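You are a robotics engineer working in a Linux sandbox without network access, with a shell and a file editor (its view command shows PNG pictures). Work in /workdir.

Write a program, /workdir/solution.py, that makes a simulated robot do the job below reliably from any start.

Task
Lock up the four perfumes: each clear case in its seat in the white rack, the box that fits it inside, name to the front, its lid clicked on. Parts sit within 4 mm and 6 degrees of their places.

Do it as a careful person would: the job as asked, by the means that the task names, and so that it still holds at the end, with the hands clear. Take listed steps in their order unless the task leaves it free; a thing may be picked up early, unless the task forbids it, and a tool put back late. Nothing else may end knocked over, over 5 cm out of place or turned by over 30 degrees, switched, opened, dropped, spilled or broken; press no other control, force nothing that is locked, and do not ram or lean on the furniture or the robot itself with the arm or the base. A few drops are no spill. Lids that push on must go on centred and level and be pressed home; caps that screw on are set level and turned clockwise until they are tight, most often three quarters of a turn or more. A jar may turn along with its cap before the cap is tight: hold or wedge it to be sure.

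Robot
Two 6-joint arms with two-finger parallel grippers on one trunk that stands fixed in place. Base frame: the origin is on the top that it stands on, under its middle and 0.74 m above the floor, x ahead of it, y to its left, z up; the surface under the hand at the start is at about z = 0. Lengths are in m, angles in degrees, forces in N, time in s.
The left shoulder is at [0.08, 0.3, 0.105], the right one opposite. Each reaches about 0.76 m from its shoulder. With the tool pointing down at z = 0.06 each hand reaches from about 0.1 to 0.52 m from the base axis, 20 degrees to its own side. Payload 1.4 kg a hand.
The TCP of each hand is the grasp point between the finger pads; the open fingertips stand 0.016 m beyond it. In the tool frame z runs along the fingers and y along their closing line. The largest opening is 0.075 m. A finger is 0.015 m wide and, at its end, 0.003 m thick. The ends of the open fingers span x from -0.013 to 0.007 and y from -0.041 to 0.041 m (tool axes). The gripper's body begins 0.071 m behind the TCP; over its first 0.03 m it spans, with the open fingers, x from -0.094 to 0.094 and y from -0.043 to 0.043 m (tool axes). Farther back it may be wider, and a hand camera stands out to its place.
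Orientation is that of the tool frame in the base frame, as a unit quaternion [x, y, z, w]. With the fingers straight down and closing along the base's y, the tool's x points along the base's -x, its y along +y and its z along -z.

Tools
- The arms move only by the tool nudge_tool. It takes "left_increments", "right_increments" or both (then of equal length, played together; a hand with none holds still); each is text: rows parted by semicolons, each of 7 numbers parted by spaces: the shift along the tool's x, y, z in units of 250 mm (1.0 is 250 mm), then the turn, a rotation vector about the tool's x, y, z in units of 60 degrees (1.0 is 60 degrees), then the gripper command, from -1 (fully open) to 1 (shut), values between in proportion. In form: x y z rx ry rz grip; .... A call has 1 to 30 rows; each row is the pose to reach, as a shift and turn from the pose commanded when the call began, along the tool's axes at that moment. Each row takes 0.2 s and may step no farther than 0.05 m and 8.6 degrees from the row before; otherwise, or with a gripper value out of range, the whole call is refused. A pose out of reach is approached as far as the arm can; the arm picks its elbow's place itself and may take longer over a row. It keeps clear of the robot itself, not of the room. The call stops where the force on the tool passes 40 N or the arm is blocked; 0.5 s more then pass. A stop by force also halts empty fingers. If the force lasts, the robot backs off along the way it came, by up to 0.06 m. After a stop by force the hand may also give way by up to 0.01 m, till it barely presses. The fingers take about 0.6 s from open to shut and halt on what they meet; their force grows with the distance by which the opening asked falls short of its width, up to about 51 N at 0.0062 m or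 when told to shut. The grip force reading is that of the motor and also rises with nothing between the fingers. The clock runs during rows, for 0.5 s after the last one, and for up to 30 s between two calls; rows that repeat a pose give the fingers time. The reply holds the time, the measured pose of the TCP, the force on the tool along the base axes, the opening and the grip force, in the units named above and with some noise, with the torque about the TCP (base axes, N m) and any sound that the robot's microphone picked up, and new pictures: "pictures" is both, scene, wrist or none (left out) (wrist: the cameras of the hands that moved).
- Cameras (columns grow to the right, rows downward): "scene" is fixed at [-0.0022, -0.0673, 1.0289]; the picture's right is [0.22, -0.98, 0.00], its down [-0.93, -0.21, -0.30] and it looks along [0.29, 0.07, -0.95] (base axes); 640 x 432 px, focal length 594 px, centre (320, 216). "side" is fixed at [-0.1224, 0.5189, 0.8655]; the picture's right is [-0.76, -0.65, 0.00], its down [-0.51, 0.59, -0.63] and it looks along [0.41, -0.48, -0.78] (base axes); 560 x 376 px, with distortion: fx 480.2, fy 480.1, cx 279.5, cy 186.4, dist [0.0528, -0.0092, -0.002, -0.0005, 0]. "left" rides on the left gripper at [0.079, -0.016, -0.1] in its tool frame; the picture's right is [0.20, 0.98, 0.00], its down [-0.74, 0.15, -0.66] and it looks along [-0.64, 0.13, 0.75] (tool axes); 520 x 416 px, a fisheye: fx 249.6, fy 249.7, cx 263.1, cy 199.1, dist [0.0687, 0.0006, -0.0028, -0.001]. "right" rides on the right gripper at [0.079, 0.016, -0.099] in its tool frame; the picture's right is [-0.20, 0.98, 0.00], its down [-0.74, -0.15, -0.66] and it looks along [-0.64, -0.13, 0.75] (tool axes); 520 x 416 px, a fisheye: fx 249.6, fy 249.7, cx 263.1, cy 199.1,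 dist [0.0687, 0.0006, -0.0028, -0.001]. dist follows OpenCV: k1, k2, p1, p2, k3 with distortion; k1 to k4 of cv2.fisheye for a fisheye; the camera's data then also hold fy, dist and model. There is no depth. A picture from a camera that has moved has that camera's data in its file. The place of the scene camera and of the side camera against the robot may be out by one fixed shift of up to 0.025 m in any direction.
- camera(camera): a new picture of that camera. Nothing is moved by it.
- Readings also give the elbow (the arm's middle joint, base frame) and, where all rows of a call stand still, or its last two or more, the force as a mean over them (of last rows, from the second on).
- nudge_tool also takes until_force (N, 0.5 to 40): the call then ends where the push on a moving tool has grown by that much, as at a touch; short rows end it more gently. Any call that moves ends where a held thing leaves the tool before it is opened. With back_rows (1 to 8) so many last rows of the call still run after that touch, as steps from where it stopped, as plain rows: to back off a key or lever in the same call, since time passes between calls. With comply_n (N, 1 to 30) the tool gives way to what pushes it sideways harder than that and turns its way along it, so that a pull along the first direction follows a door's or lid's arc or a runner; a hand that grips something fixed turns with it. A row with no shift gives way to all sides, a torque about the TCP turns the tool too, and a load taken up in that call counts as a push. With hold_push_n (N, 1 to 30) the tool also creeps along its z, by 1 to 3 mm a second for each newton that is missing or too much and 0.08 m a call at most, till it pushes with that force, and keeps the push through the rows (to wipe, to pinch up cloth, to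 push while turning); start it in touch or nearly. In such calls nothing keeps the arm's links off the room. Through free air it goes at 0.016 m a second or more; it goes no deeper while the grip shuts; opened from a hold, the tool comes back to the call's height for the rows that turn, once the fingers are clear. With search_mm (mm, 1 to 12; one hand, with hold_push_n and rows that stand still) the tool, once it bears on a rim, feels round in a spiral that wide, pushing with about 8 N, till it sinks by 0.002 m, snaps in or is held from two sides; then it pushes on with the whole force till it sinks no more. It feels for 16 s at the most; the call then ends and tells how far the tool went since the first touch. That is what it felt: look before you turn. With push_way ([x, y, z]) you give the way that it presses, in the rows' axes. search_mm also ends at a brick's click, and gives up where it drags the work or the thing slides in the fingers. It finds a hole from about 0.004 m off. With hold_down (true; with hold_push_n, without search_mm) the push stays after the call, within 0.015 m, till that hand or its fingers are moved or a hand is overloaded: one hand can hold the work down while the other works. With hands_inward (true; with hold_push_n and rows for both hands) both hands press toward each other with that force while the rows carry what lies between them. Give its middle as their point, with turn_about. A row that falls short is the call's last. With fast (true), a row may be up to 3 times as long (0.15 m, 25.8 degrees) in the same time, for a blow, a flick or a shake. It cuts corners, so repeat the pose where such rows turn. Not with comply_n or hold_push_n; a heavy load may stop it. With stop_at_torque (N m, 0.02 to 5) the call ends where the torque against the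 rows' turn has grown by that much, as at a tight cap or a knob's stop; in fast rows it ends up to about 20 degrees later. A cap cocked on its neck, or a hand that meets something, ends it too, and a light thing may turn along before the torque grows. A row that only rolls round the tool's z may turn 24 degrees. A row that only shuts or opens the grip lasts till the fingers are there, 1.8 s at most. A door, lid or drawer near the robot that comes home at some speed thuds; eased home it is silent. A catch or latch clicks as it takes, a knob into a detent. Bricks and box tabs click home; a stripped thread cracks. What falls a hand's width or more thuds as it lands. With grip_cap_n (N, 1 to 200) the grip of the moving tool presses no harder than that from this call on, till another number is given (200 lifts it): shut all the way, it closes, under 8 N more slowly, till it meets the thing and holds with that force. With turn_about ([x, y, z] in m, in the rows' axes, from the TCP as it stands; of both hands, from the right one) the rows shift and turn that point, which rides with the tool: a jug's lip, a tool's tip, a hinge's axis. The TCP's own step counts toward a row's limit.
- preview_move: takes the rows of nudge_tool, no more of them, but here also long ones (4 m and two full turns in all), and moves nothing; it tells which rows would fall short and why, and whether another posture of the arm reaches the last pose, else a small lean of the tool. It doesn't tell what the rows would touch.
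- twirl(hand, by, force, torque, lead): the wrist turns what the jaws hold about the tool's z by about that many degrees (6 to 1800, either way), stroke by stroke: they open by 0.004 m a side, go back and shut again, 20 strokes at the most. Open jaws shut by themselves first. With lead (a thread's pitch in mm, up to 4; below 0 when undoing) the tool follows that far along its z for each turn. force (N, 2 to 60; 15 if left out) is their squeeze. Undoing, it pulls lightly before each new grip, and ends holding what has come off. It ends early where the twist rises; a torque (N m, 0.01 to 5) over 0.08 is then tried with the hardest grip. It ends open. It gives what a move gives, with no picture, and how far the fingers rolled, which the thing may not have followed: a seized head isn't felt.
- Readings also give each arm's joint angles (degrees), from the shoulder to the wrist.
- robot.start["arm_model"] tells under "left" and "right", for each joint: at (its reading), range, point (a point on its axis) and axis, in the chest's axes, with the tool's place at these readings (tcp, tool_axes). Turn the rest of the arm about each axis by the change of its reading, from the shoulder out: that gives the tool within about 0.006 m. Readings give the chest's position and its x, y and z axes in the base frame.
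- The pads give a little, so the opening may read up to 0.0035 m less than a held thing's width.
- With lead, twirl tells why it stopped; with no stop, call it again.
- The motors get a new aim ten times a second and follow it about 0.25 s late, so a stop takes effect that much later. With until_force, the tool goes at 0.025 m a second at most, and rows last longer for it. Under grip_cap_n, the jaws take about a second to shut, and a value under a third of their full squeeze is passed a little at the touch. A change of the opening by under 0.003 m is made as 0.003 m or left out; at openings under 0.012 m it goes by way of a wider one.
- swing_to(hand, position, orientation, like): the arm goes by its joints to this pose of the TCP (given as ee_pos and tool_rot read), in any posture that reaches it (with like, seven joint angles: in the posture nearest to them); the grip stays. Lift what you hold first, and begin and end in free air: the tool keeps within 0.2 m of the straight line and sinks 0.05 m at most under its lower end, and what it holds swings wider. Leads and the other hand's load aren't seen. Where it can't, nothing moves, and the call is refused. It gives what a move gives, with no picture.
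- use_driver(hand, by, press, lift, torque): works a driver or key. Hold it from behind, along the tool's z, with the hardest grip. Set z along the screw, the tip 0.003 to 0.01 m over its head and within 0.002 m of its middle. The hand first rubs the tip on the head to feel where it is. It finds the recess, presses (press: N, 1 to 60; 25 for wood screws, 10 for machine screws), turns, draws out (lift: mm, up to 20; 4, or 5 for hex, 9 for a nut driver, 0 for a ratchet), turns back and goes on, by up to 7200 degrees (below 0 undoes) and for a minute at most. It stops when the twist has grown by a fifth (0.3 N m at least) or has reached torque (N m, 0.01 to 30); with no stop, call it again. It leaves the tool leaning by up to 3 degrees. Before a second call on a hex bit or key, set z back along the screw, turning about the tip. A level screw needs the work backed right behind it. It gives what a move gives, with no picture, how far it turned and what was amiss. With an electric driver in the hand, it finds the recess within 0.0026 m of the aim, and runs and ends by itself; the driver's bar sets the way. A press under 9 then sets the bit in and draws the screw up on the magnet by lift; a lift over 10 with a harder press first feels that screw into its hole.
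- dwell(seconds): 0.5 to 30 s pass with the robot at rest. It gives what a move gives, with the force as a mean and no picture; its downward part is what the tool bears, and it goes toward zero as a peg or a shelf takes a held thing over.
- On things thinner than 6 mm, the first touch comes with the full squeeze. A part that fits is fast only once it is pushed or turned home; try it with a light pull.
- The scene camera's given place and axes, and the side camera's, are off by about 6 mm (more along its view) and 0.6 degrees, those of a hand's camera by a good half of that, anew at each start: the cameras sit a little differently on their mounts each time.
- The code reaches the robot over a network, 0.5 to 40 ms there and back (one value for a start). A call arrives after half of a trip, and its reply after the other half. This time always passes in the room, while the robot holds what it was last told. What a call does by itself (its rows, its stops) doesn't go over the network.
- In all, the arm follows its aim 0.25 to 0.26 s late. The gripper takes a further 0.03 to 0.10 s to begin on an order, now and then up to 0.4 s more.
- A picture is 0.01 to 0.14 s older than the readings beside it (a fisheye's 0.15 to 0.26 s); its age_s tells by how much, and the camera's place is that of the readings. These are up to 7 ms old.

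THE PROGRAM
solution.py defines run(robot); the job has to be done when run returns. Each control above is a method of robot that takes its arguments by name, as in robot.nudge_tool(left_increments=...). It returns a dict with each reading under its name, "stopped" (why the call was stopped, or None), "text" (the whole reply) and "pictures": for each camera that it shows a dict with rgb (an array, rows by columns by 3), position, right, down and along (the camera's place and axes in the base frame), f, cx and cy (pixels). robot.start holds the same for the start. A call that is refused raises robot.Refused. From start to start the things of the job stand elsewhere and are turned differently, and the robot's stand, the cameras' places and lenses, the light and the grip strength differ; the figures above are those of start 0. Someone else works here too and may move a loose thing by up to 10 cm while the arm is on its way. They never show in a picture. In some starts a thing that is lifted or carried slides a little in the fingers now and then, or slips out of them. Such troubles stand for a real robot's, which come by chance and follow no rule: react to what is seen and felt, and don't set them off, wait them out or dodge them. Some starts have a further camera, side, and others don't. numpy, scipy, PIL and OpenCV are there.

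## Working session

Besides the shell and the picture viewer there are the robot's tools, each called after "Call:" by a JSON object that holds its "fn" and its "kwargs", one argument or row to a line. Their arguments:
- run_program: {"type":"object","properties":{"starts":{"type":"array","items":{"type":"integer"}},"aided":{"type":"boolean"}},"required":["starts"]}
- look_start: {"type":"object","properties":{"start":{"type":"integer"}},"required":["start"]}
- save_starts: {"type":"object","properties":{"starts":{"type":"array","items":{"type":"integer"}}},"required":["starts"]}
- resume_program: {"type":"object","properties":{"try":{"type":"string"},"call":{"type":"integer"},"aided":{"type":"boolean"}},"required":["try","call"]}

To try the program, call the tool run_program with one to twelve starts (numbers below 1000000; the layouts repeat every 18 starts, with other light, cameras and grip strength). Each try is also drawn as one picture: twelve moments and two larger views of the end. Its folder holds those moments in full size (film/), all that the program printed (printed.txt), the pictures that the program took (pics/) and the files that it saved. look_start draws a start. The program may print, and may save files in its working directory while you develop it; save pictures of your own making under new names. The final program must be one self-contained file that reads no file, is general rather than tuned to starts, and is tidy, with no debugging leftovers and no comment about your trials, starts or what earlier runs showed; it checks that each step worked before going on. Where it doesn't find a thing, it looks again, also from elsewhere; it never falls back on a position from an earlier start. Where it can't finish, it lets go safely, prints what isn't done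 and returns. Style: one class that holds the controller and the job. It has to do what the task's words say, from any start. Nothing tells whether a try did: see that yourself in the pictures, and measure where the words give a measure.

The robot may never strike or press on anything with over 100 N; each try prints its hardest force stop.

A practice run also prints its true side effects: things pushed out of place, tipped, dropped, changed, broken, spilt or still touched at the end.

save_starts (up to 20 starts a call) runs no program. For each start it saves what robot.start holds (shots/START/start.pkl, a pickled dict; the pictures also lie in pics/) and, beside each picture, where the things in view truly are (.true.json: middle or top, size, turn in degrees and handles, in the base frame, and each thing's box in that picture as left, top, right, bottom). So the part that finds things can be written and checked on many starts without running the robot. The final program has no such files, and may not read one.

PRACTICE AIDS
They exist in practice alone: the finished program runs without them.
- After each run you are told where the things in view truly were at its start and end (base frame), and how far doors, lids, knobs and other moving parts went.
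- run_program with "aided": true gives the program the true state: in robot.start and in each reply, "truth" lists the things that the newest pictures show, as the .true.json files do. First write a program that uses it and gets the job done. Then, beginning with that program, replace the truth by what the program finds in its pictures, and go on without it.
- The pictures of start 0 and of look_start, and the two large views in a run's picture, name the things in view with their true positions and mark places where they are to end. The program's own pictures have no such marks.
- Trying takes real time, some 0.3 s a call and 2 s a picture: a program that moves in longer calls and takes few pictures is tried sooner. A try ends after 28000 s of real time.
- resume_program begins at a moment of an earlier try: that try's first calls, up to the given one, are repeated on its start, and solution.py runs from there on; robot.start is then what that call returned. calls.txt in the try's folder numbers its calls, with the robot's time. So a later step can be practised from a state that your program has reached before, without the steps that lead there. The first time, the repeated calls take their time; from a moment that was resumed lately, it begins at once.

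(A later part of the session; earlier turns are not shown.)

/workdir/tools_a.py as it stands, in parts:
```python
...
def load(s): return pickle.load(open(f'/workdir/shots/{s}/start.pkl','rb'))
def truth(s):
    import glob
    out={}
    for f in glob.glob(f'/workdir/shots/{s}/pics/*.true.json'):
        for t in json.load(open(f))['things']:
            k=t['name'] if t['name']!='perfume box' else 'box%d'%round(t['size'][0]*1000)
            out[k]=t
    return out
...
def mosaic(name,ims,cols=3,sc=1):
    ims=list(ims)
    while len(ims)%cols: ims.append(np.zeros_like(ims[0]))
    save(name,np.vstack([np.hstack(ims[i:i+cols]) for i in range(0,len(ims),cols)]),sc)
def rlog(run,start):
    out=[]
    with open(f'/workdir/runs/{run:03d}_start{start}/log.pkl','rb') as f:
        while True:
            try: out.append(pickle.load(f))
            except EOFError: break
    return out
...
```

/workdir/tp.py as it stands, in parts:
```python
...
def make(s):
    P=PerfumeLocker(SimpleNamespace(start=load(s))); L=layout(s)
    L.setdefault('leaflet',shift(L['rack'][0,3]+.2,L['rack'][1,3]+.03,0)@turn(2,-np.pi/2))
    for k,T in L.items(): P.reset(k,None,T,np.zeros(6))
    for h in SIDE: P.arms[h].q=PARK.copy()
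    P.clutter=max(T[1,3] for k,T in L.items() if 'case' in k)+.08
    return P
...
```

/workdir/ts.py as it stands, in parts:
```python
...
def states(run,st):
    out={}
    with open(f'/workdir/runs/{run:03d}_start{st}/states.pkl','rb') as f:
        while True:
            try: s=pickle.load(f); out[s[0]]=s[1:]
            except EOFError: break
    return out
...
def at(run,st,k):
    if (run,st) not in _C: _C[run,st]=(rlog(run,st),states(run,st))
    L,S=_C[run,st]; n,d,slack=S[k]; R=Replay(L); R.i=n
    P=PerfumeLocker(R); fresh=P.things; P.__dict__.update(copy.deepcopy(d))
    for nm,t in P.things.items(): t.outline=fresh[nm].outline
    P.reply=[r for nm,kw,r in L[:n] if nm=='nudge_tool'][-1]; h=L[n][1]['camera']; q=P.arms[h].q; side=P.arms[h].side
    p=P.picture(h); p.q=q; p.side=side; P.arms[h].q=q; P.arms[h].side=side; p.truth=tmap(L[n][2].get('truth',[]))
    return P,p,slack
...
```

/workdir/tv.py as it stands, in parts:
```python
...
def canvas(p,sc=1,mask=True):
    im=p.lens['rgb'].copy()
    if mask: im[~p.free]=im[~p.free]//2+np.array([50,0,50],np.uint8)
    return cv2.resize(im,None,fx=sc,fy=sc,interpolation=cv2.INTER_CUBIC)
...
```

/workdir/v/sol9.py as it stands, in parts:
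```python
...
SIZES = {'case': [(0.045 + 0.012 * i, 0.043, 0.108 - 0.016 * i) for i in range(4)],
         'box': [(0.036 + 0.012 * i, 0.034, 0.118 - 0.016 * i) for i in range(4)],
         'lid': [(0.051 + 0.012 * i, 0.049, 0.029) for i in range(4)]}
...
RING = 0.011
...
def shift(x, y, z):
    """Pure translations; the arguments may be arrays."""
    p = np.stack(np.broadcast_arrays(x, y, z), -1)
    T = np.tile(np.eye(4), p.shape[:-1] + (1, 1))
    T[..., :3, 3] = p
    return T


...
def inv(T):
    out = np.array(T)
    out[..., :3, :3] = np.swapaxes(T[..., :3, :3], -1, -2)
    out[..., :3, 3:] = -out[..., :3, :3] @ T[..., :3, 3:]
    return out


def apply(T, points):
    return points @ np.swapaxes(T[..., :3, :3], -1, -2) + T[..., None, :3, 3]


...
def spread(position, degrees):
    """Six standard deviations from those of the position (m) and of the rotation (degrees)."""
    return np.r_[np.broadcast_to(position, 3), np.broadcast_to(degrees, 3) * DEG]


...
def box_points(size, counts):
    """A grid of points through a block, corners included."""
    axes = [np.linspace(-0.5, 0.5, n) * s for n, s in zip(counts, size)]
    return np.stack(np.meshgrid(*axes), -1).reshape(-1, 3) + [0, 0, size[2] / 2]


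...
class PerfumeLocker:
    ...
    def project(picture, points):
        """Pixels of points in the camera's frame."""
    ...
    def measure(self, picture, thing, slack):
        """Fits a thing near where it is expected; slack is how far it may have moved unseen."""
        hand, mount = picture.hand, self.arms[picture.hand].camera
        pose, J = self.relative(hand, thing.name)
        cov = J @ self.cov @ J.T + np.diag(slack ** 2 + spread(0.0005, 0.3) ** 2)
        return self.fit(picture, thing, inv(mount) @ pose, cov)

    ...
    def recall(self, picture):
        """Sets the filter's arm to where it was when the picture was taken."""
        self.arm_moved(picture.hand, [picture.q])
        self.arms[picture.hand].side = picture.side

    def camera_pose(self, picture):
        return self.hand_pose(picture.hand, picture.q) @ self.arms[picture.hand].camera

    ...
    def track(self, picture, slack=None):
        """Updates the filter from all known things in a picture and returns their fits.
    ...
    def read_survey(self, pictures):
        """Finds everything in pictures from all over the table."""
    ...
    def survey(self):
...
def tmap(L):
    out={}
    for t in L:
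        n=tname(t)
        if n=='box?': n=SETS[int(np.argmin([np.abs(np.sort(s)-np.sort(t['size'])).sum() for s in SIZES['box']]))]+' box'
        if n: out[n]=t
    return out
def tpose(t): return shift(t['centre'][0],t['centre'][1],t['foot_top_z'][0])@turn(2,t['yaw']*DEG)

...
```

View /workdir/v/m0.png

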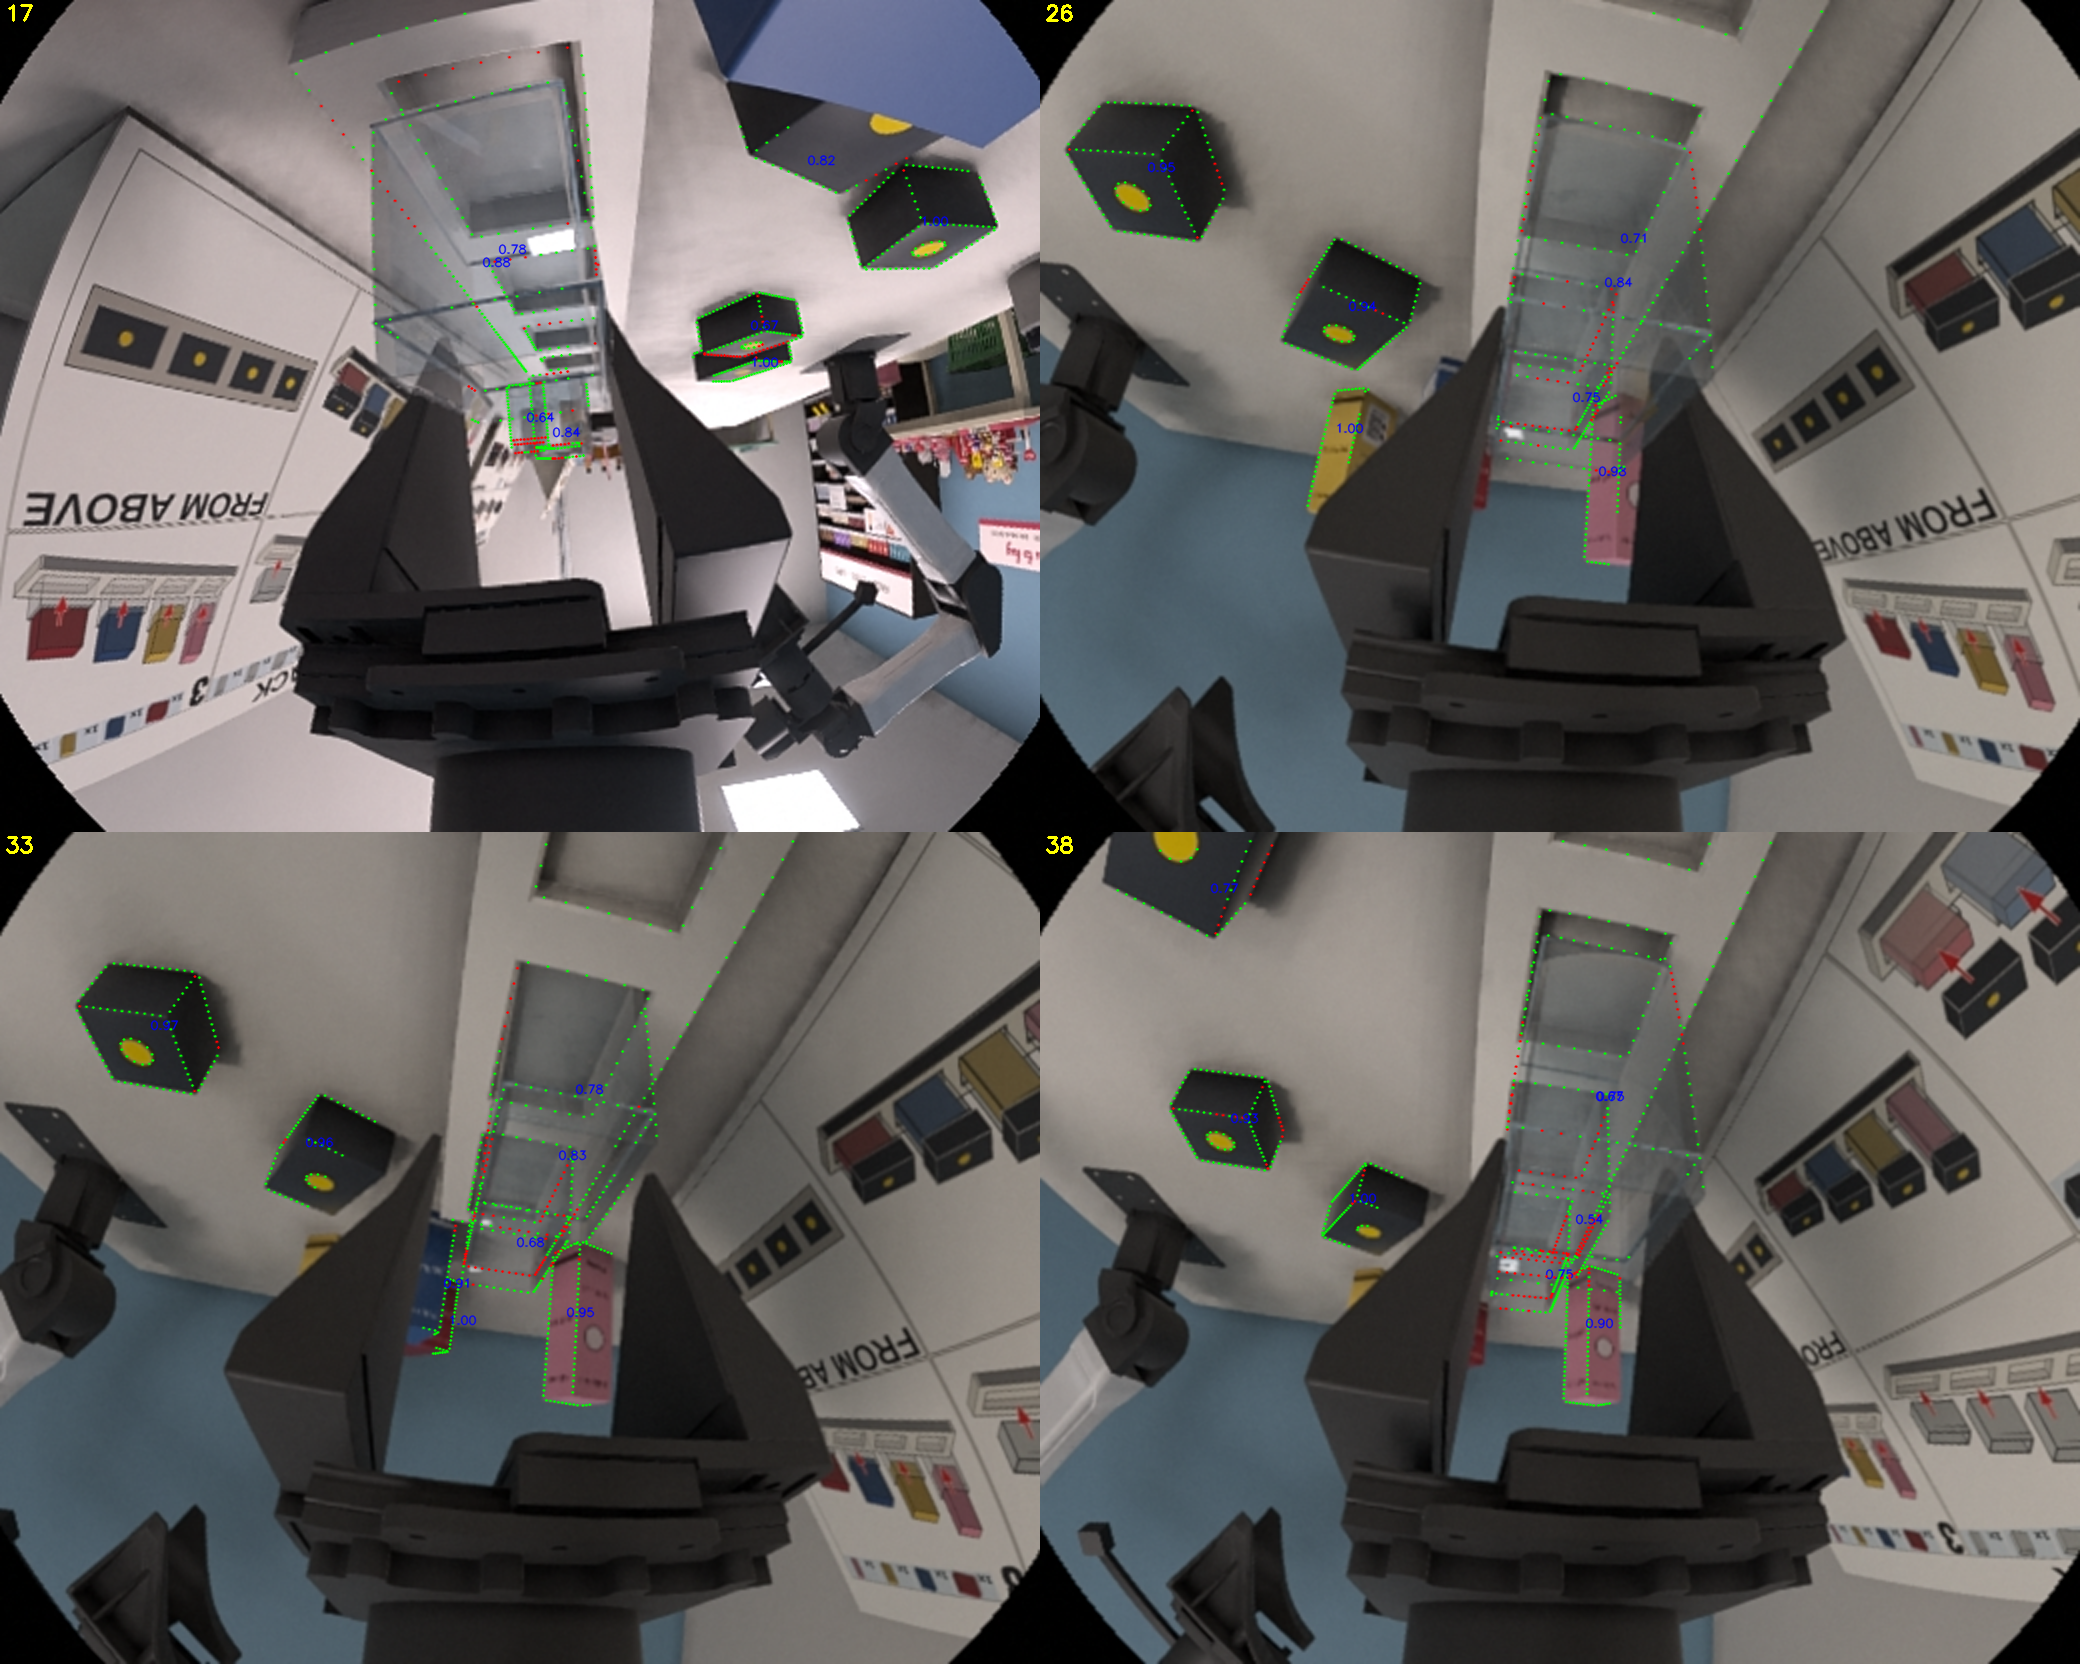

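```bash
cd /workdir; cat > t27.py <<'E'
from ts import *
ims=[]
for st,k,c in ((2,17,(245,70)),(2,33,(290,60)),(2,34,None),(15,16,None),(2,46,None),(2,20,None)):
    P,p,slack=at(9,st,k); fits=P.track(p,slack)
    im=canvas(p,1,False)
    if c is None: ims.append(cv2.resize(im,(700,560),interpolation=cv2.INTER_CUBIC)); continue
    x0,y0=c[0]-87,max(0,c[1]-70); cr=im[y0:y0+140,x0:x0+175].astype(float); cr=np.clip((cr-cr.min())/(np.percentile(cr,99)-cr.min())*255,0,255).astype(np.uint8)
    ims.append(cv2.resize(cr,(700,560),interpolation=cv2.INTER_CUBIC))
mosaic('m0',ims,3)
E
python3 t27.py
```

```text
(no output)
```

View /workdir/v/m0.png

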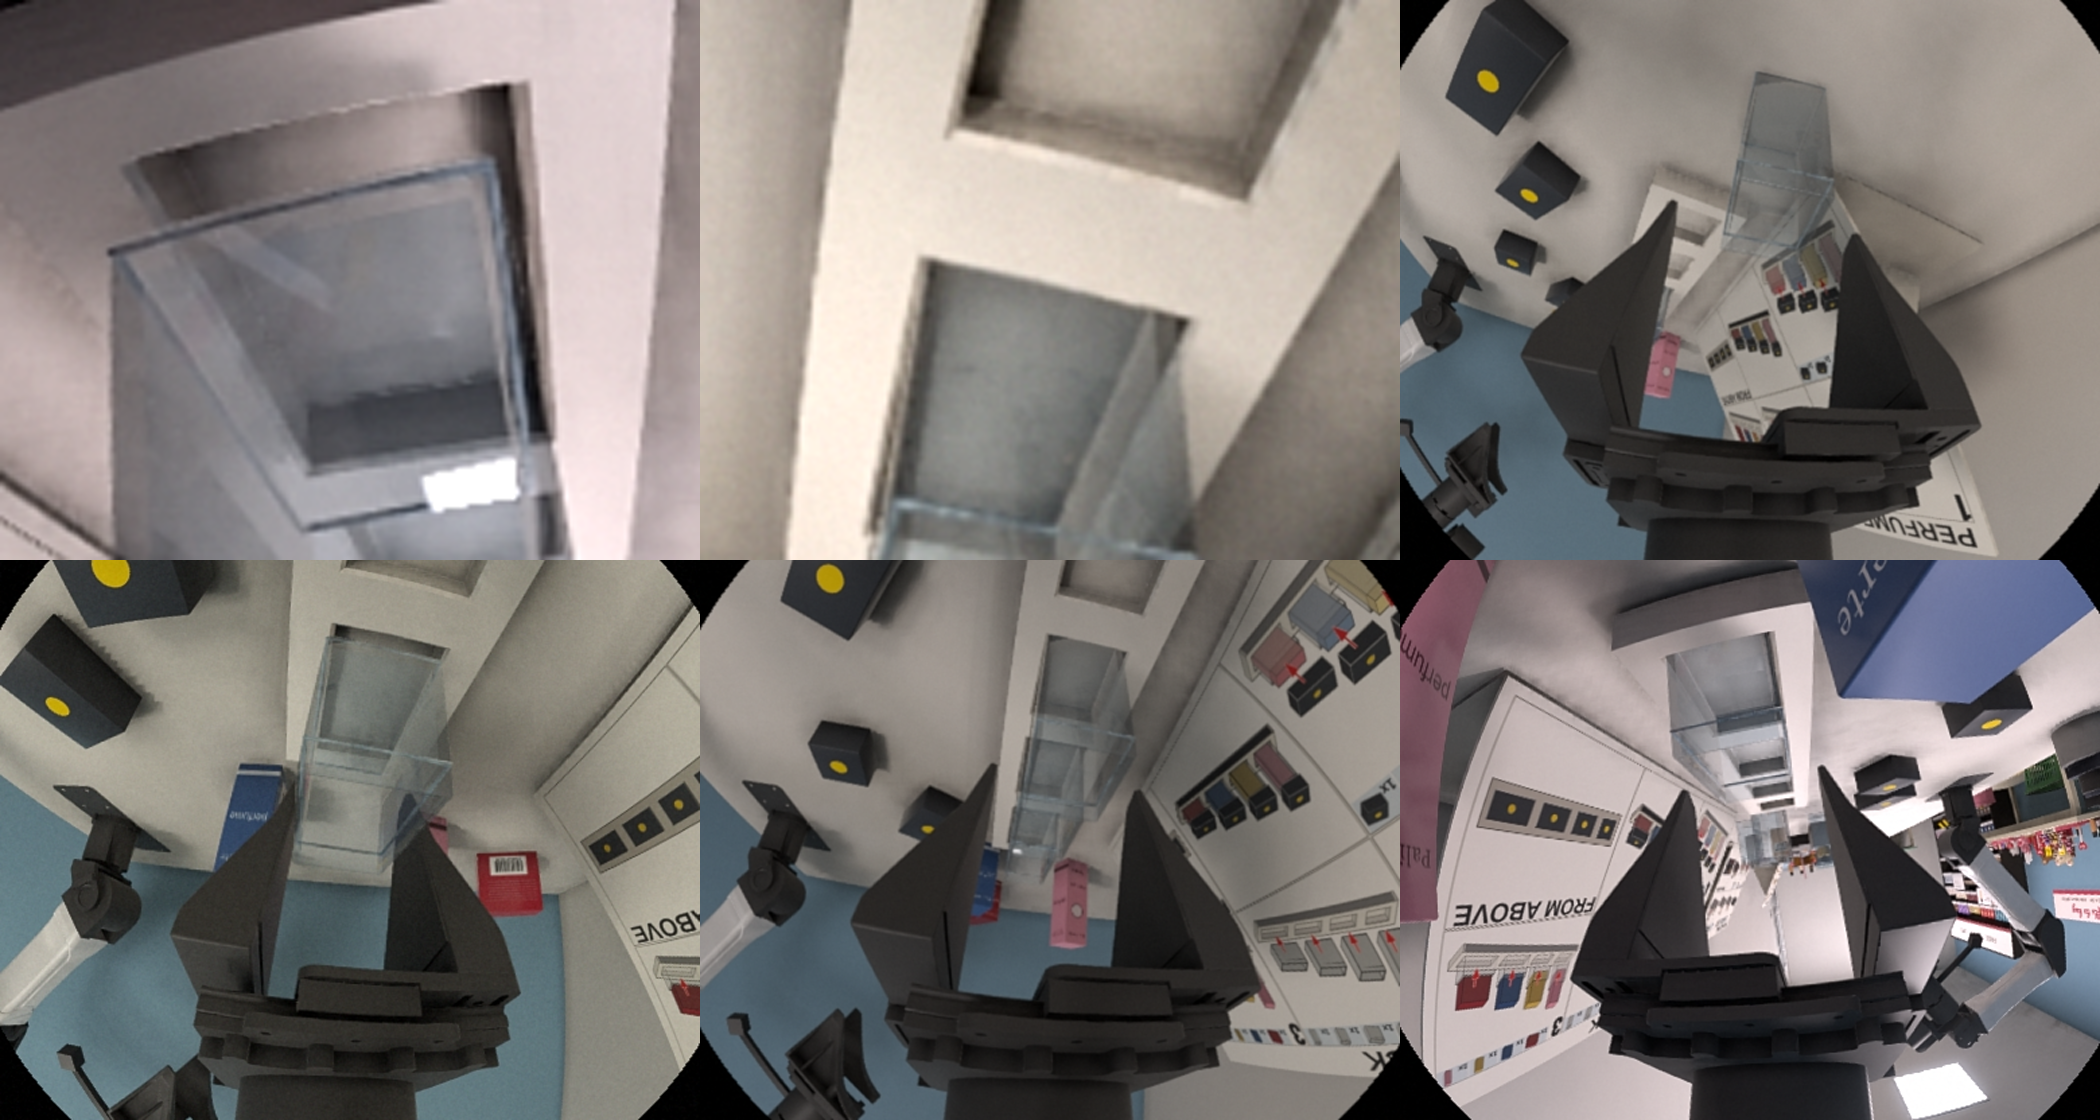

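```bash
cd /workdir; cat > t28.py <<'E'
from ts import *
import pickle
order=(4,2,3,5,1,0,10,8,9,11,7,6); out=[]
def grab(P,p,tag):
    t=P.things['rack']; f=P.measure(p,t,spread(.001,.3))
    if f is None or f.count<60 or f.quality<.55: return
    C=P.camera_pose(p); m=t.outline; pts=apply(C@f.pose,m.points); free=np.ones(len(pts),bool)
    for o in P.things.values():
        if o.found and o.kind in SIZES:
            T=inv(P.pose(o.name)@shift(0,0,o.size[2]/2)); s=apply(T,C[None,:3,3])[0]; w=apply(T,pts)-s+1e-12; h=o.size/2+.002
            a,b=(-h-s)/w,(h-s)/w; en,le=np.minimum(a,b).max(-1),np.maximum(a,b).min(-1); free&=~((en<le)&(en<1)&(le>0))
    p.cues={}; out.append((tag,p,f.pose,free,P.arms[p.hand].camera))
for st in (1,2,7,9,12,15):
    P,pics,TR=survey(7,st); P.read_survey([pics[i] for i in order])
    for p in pics[:12]: P.recall(p); grab(P,p,(7,st))
for st,ks in ((2,(15,17,20,23,26,33,34,36,38,46,47)),(15,(15,16,23,28))):
    for k in ks:
        P,p,slack=at(9,st,k); P.track(p,slack); grab(P,p,(9,st,k))
pickle.dump(out,open('racks.pkl','wb')); print(len(out))
E
python3 t28.py
cat > t29.py <<'E'
from ts import *
import pickle
D=pickle.load(open('racks.pkl','rb')); P=make(0)
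for t in P.things.values(): t.found=False
t=P.things['rack']; m=t.outline
# rectified top views
ims=[]
for tag,p,pose,free,cam in D:
    eye=inv(pose)[:3,3]
    if tag[0]==7 and np.linalg.norm(eye)>.36: continue
    x,y=np.meshgrid(np.arange(-.19,.19,.0004),np.arange(.046,-.046,-.0004))
    px=P.project(p,apply(pose,np.dstack([x,y,0*x+.022]))).astype(np.float32)
    im=cv2.remap(p.rgb,px,None,cv2.INTER_CUBIC); im=np.clip((im-.3)/.8*255,0,255).astype(np.uint8)
    for s,c in zip((-.1425,-.0655,.0235,.1245),SIZES['case']):
        for a in (-1,1):
            for b in (-1,1):
                u=((s+a*c[0]/2+.19)/.0004,(.046-b*c[1]/2)/.0004); cv2.circle(im,(int(round(u[0])),int(round(u[1]))),1,(255,0,0),-1)
    cv2.putText(im,str(tag)+str((eye*1000).round()),(0,12),0,.45,(255,255,0),1); ims.append(im)
print(len(ims)); mosaic('m0',ims[::2][:14],2)
E
python3 t29.py
```

```text
73
19
```

View /workdir/v/m0.png

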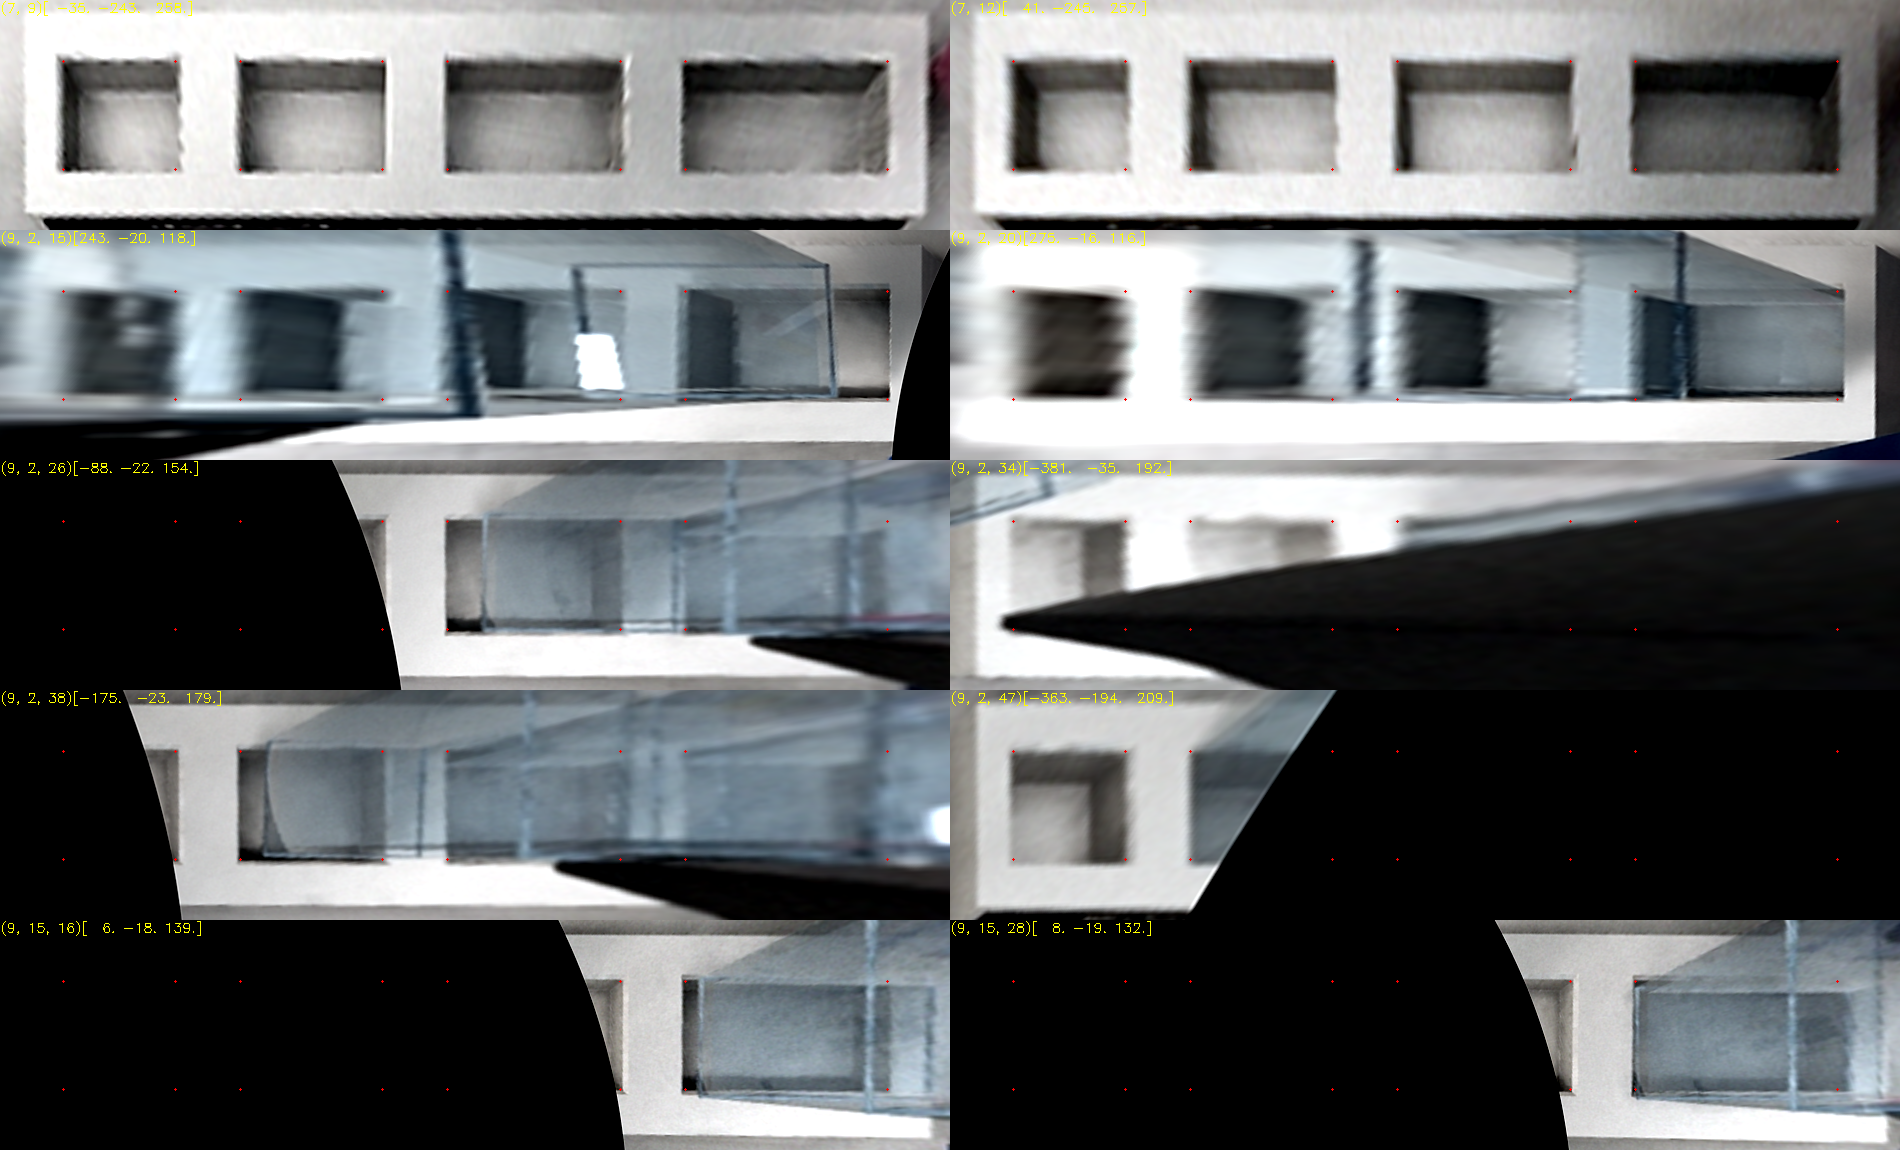

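```bash
cd /workdir; cat > t30.py <<'E'
from ts import *
def cen(P,n): return P.pose(n)@shift(0,0,P.things[n].size[2]/2)
for st in (2,15):
    L=rlog(9,st); TR0=tmap(L[0][2]['truth'])
    for k in sorted(states(9,st)):
        P,p,slack=at(9,st,k); n=list(slack)[0]
        if n not in p.truth: print(k,'no truth'); continue
        fits=P.track(p,slack); R=tpose(TR0['rack']); tr=(inv(R)@np.r_[p.truth[n]['centre'],1])[:3]; est=(inv(P.pose('rack'))@cen(P,n))[:3,3]
        out=''
        if fits.get('rack') is not None and fits.get(n) is not None: out=((inv(fits['rack'].pose)@fits[n].pose@shift(0,0,P.things[n].size[2]/2))[:3,3]-tr)*1000
        print(st,k,n,P.things[n].parent,'true',(tr-[(-.1425,-.0655,.0235,.1245)[P.things[n].index],0,P.things[n].size[2]/2+.022])*1000,'err',(est-tr)*1000,'pic only',out,'tilt',p.truth[n]['tilt'],'rack' in p.used)
E
python3 t30.py
```

```text
2 13 squat case None true [-377.5  -53.6  -22. ] err [-2.6  0.1 -0. ] pic only [-3.9  1.3 -1.9] tilt 0 True
2 14 squat case right true [-374.5  -54.6    9. ] err [-2.8  0.5  0.2] pic only [-3.2  0.7 -0.8] tilt 0 True
2 15 squat case right true [-1.5 -3.1 17. ] err [-2.8  2.6 -1.3] pic only [-3.   2.9 -1.9] tilt 4 True
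2 16 squat case right true [ 2.5 -0.2 11. ] err [-2.8  2.1 -1.4] pic only [-3.1  2.1 -1.9] tilt 2 True
2 17 squat case right true [ 2.5  0.8 11. ] err [-3.1  2.6 -1.4] pic only [-3.5  3.1 -1.9] tilt 2 True
2 18 squat case right true [ 2.5  0.8 11. ] err [-3.6  2.2 -1.2] pic only [-4.   2.4 -1.8] tilt 3 True
2 19 squat case right true [ 2.5  0.8 11. ] err [-3.3  2.4 -1.3] pic only [-3.6  2.5 -1.9] tilt 3 True
2 20 squat case rack true [  1.5  -0.2 -14. ] err [-4.1  2.2 -1.3] pic only [-5.6  2.5 -2.7] tilt 0 True
2 21 broad case None true [-375.3   72.2  -22. ] err [-6.4 -6.1 -0. ] pic only  tilt 0 False
2 22 broad case left true [-377.5   61.2    6. ] err [-8.3 -1.2  0.6] pic only  tilt 1 False
2 23 broad case left true [ 4.5  0.5 22. ] err [-3.2  1.   0.9] pic only [-4.8  0.7 -2.9] tilt 3 False
2 24 broad case left true [ 3.5 -0.5 11. ] err [-2.5  0.6  1. ] pic only [ 1.5 -0.5  0.5] tilt 2 False
2 25 broad case left true [ 5.5 -0.5 10. ] err [-2.9  1.1  1.1] pic only [1.2 0.1 0.5] tilt 2 False
2 26 broad case left true [ 4.5 -1.5 10. ] err [-2.4  0.9  0.3] pic only [ 1.8 -0.5 -0. ] tilt 2 False
2 27 broad case left true [ 5.5 -0.5 10. ] err [-2.7  0.7  0.5] pic only [ 1.5  0.1 -0.5] tilt 2 False
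2 28 broad case left true [ 3.5 -2.5  6. ] err [-3.   1.2  1.3] pic only [1.2 0.2 1.1] tilt 1 False
2 29 broad case left true [ 4.5 -0.5 13. ] err [ 1.5 -0.5  1. ] pic only [ 1.7 -0.4  0.4] tilt 2 True
2 30 broad case left true [ 1.5 -0.4 11. ] err [ 1.3 -0.5  1.1] pic only [ 1.5 -0.5  0.7] tilt 2 True
2 31 broad case left true [ 2.5 -0.5 11. ] err [ 0.9 -0.3  0.9] pic only [ 1.1 -0.3  0.5] tilt 2 True
2 32 broad case left true [ 2.5 -0.5  7. ] err [ 0.5 -0.4  1. ] pic only [ 1.  -0.5  0.8] tilt 2 False
2 33 broad case rack true [  1.5  -0.4 -14. ] err [ 2.5  1.1 -1.3] pic only [ 3.2  1.1 -1.9] tilt 0 True
2 34 slim case None true [-198.2   21.6  -22. ] err [-1.8 -1.1 -0. ] pic only [-1.7 -0.8  1.3] tilt 0 True
2 35 slim case left true [-200.2   20.6    4. ] err [-2.3 -1.2  2. ] pic only [-1.2 -0.8  1.7] tilt 1 True
2 36 slim case left true [ 2.5 -0.9 19. ] err [ 1.2 -0.5  0.2] pic only [ 1.8 -0.4 -0.3] tilt 3 True
2 37 slim case left true [ 1.5  0.1 10. ] err [ 0.3 -0.8  0.6] pic only [ 1.2 -1.1  0.2] tilt 2 False
2 38 slim case left true [ 1.5 -0.9 10. ] err [0.4 0.1 1. ] pic only [ 1.3 -0.2  0.4] tilt 2 False
2 39 slim case left true [ 2.5  0.1 10. ] err [-0.4 -0.6  1. ] pic only [ 0.6 -1.1  0.5] tilt 2 False
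2 40 slim case left true [ 2.5  0.1 10. ] err [-0.6 -0.5  1.3] pic only [ 0.4 -1.   0.7] tilt 2 False
2 41 slim case left true [2.5 0.1 7. ] err [-0.8 -0.8  1.1] pic only [ 0.1 -1.2  1.7] tilt 2 False
2 42 slim case left true [ 2.5  0.1 12. ] err [-0.2 -0.5  1.1] pic only [ 0.8 -0.6  1. ] tilt 3 False
2 43 slim case left true [ 2.5  1.1 11. ] err [-0.3 -1.   0.6] pic only [ 0.9 -1.1  0.9] tilt 3 False
2 44 slim case left true [2.5 0.1 9. ] err [-0.1 -0.9  1.4] pic only [ 0.4 -1.   1.2] tilt 2 True
2 45 slim case left true [ 1.5  0.1 10. ] err [ 0.4 -0.5  0.7] pic only [ 1.2 -0.7  0.3] tilt 2 False
2 46 slim case rack true [  0.5   0.1 -14. ] err [ 1.6 -0.1 -1.3] pic only [ 3.2 -0.2 -1.2] tilt 0 False
2 47 tall case None true [-242.7  -66.3  -22. ] err [-1.2 -1.8 -0. ] pic only [-1.  -2.3 -0.5] tilt 0 True
15 13 squat case None true [-355.3 -107.7  -22. ] err [-2.9  3.2 -0. ] pic only [-2.3  2.9 -1.2] tilt 0 False
15 14 squat case left true [-354.6 -111.7    7. ] err [-4.5  2.1 -1.4] pic only  tilt 0 False
15 15 squat case left true [-1.5 -0.7 26. ] err [ 2.3  1.8 -1.7] pic only [ 2.5  2.1 -2.2] tilt 2 True
15 16 squat case left true [-3.3 -2.  12. ] err [ 1.4 -0.7 -1.9] pic only [ 0.9 -1.4 -1.4] tilt 1 True
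15 17 squat case left true [-1.5 -0.7 10. ] err [ 1.9  0.8 -1.2] pic only [ 2.2  1.5 -1.7] tilt 1 True
15 18 squat case left true [-3.3 -2.   0. ] err [ 2.1  0.2 -0.9] pic only [ 1.5 -1.3  0.3] tilt 1 False
15 19 squat case left true [-3.5 -1.   9. ] err [ 2.2  0.3 -0.3] pic only [ 1.8 -0.4  0. ] tilt 1 False
15 20 squat case left true [-2.5 -0.8  9. ] err [ 2.  -0.1 -0.2] pic only [ 1.6 -0.5  0.4] tilt 1 True
15 21 squat case left true [-2.5 -0.8  9. ] err [ 2.3 -0.2 -0.3] pic only [ 2.  -0.5  0.2] tilt 1 True
15 22 squat case left true [-2.5 -0.8  9. ] err [ 2.4  0.  -0.6] pic only [ 2.2 -0.2 -0.1] tilt 1 True
15 23 squat case left true [-1.5 -0.7  8. ] err [ 2.2  0.8 -1. ] pic only [ 2.6  0.9 -1.9] tilt 1 True
15 24 squat case left true [-3.3 -2.   9. ] err [ 1.9  0.7 -0.4] pic only [ 1.9  0.7 -0.8] tilt 1 False
15 25 squat case left true [-2.3 -1.8  9. ] err [ 2.   0.7 -0.3] pic only [ 1.9  0.4 -0.6] tilt 1 False
15 26 squat case left true [-2.3 -1.8  9. ] err [ 2.1  0.7 -0.7] pic only [ 1.9 -0.  -0.9] tilt 1 False
15 27 squat case left true [-1.5 -0.7 11. ] err [1.8 0.7 0.1] pic only [ 2.4  1.  -1.7] tilt 1 False
15 28 squat case left true [-2.3 -1.8  0. ] err [ 1.7 -1.5  0.5] pic only [ 1.2 -1.7  1.8] tilt 0 True
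15 29 squat case left true [-1.5 -0.7  8. ] err [ 1.4 -1.1  0.2] pic only [ 0.7 -0.7  1.3] tilt 1 False
15 30 squat case left true [-1.7  0.3  7. ] err [ 1.9 -1.   0.3] pic only [ 2.2  0.5 -0.4] tilt 1 False
15 31 squat case left true [-1.7  0.3  5. ] err [ 1.4 -1.6  0.3] pic only [ 1.8 -0.1 -0.5] tilt 1 False
15 32 squat case left true [-1.7  0.3  8. ] err [ 1.5 -1.2 -0.4] pic only [ 2.   0.2 -1.3] tilt 1 False
```

```bash
cd /workdir; cat > t31.py <<'E'
from ts import *
ims=[]
for st,k in ((2,14),(2,22),(2,35),(15,14),(2,47),(2,13)):
    P,p,slack=at(9,st,k); fits=P.track(p,slack); n=list(slack)[0]; f=fits[n]; t=P.things[n]
    px=P.project(p,apply(f.pose,box_points(t.size,(2,2,2)))); c=(px.max(0)+px.min(0))/2; S=max(np.ptp(px,axis=0))/2+8
    sc=700/(2*S); M=np.array([[sc,0,350-sc*c[0]],[0,sc,350-sc*c[1]]])
    im=cv2.warpAffine(p.rgb,M,(700,700),flags=cv2.INTER_CUBIC); lo,hi=np.percentile(im[im.min(2)>.35],[3,99]); im=np.clip((im-lo)/(hi-lo)*255,0,255).astype(np.uint8)
    for z in (0,t.size[2]-RING,t.size[2]):
        for u in P.project(p,apply(f.pose,box_points(t.size*[1,1,0],(2,2,1))+[0,0,z])): cv2.circle(im,tuple(np.round(M@np.r_[u,1]).astype(int)),2,(255,0,0),-1)
    ims.append(im)
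mosaic('m0',ims,3)
E
python3 t31.py
```

```text
(no output)
```

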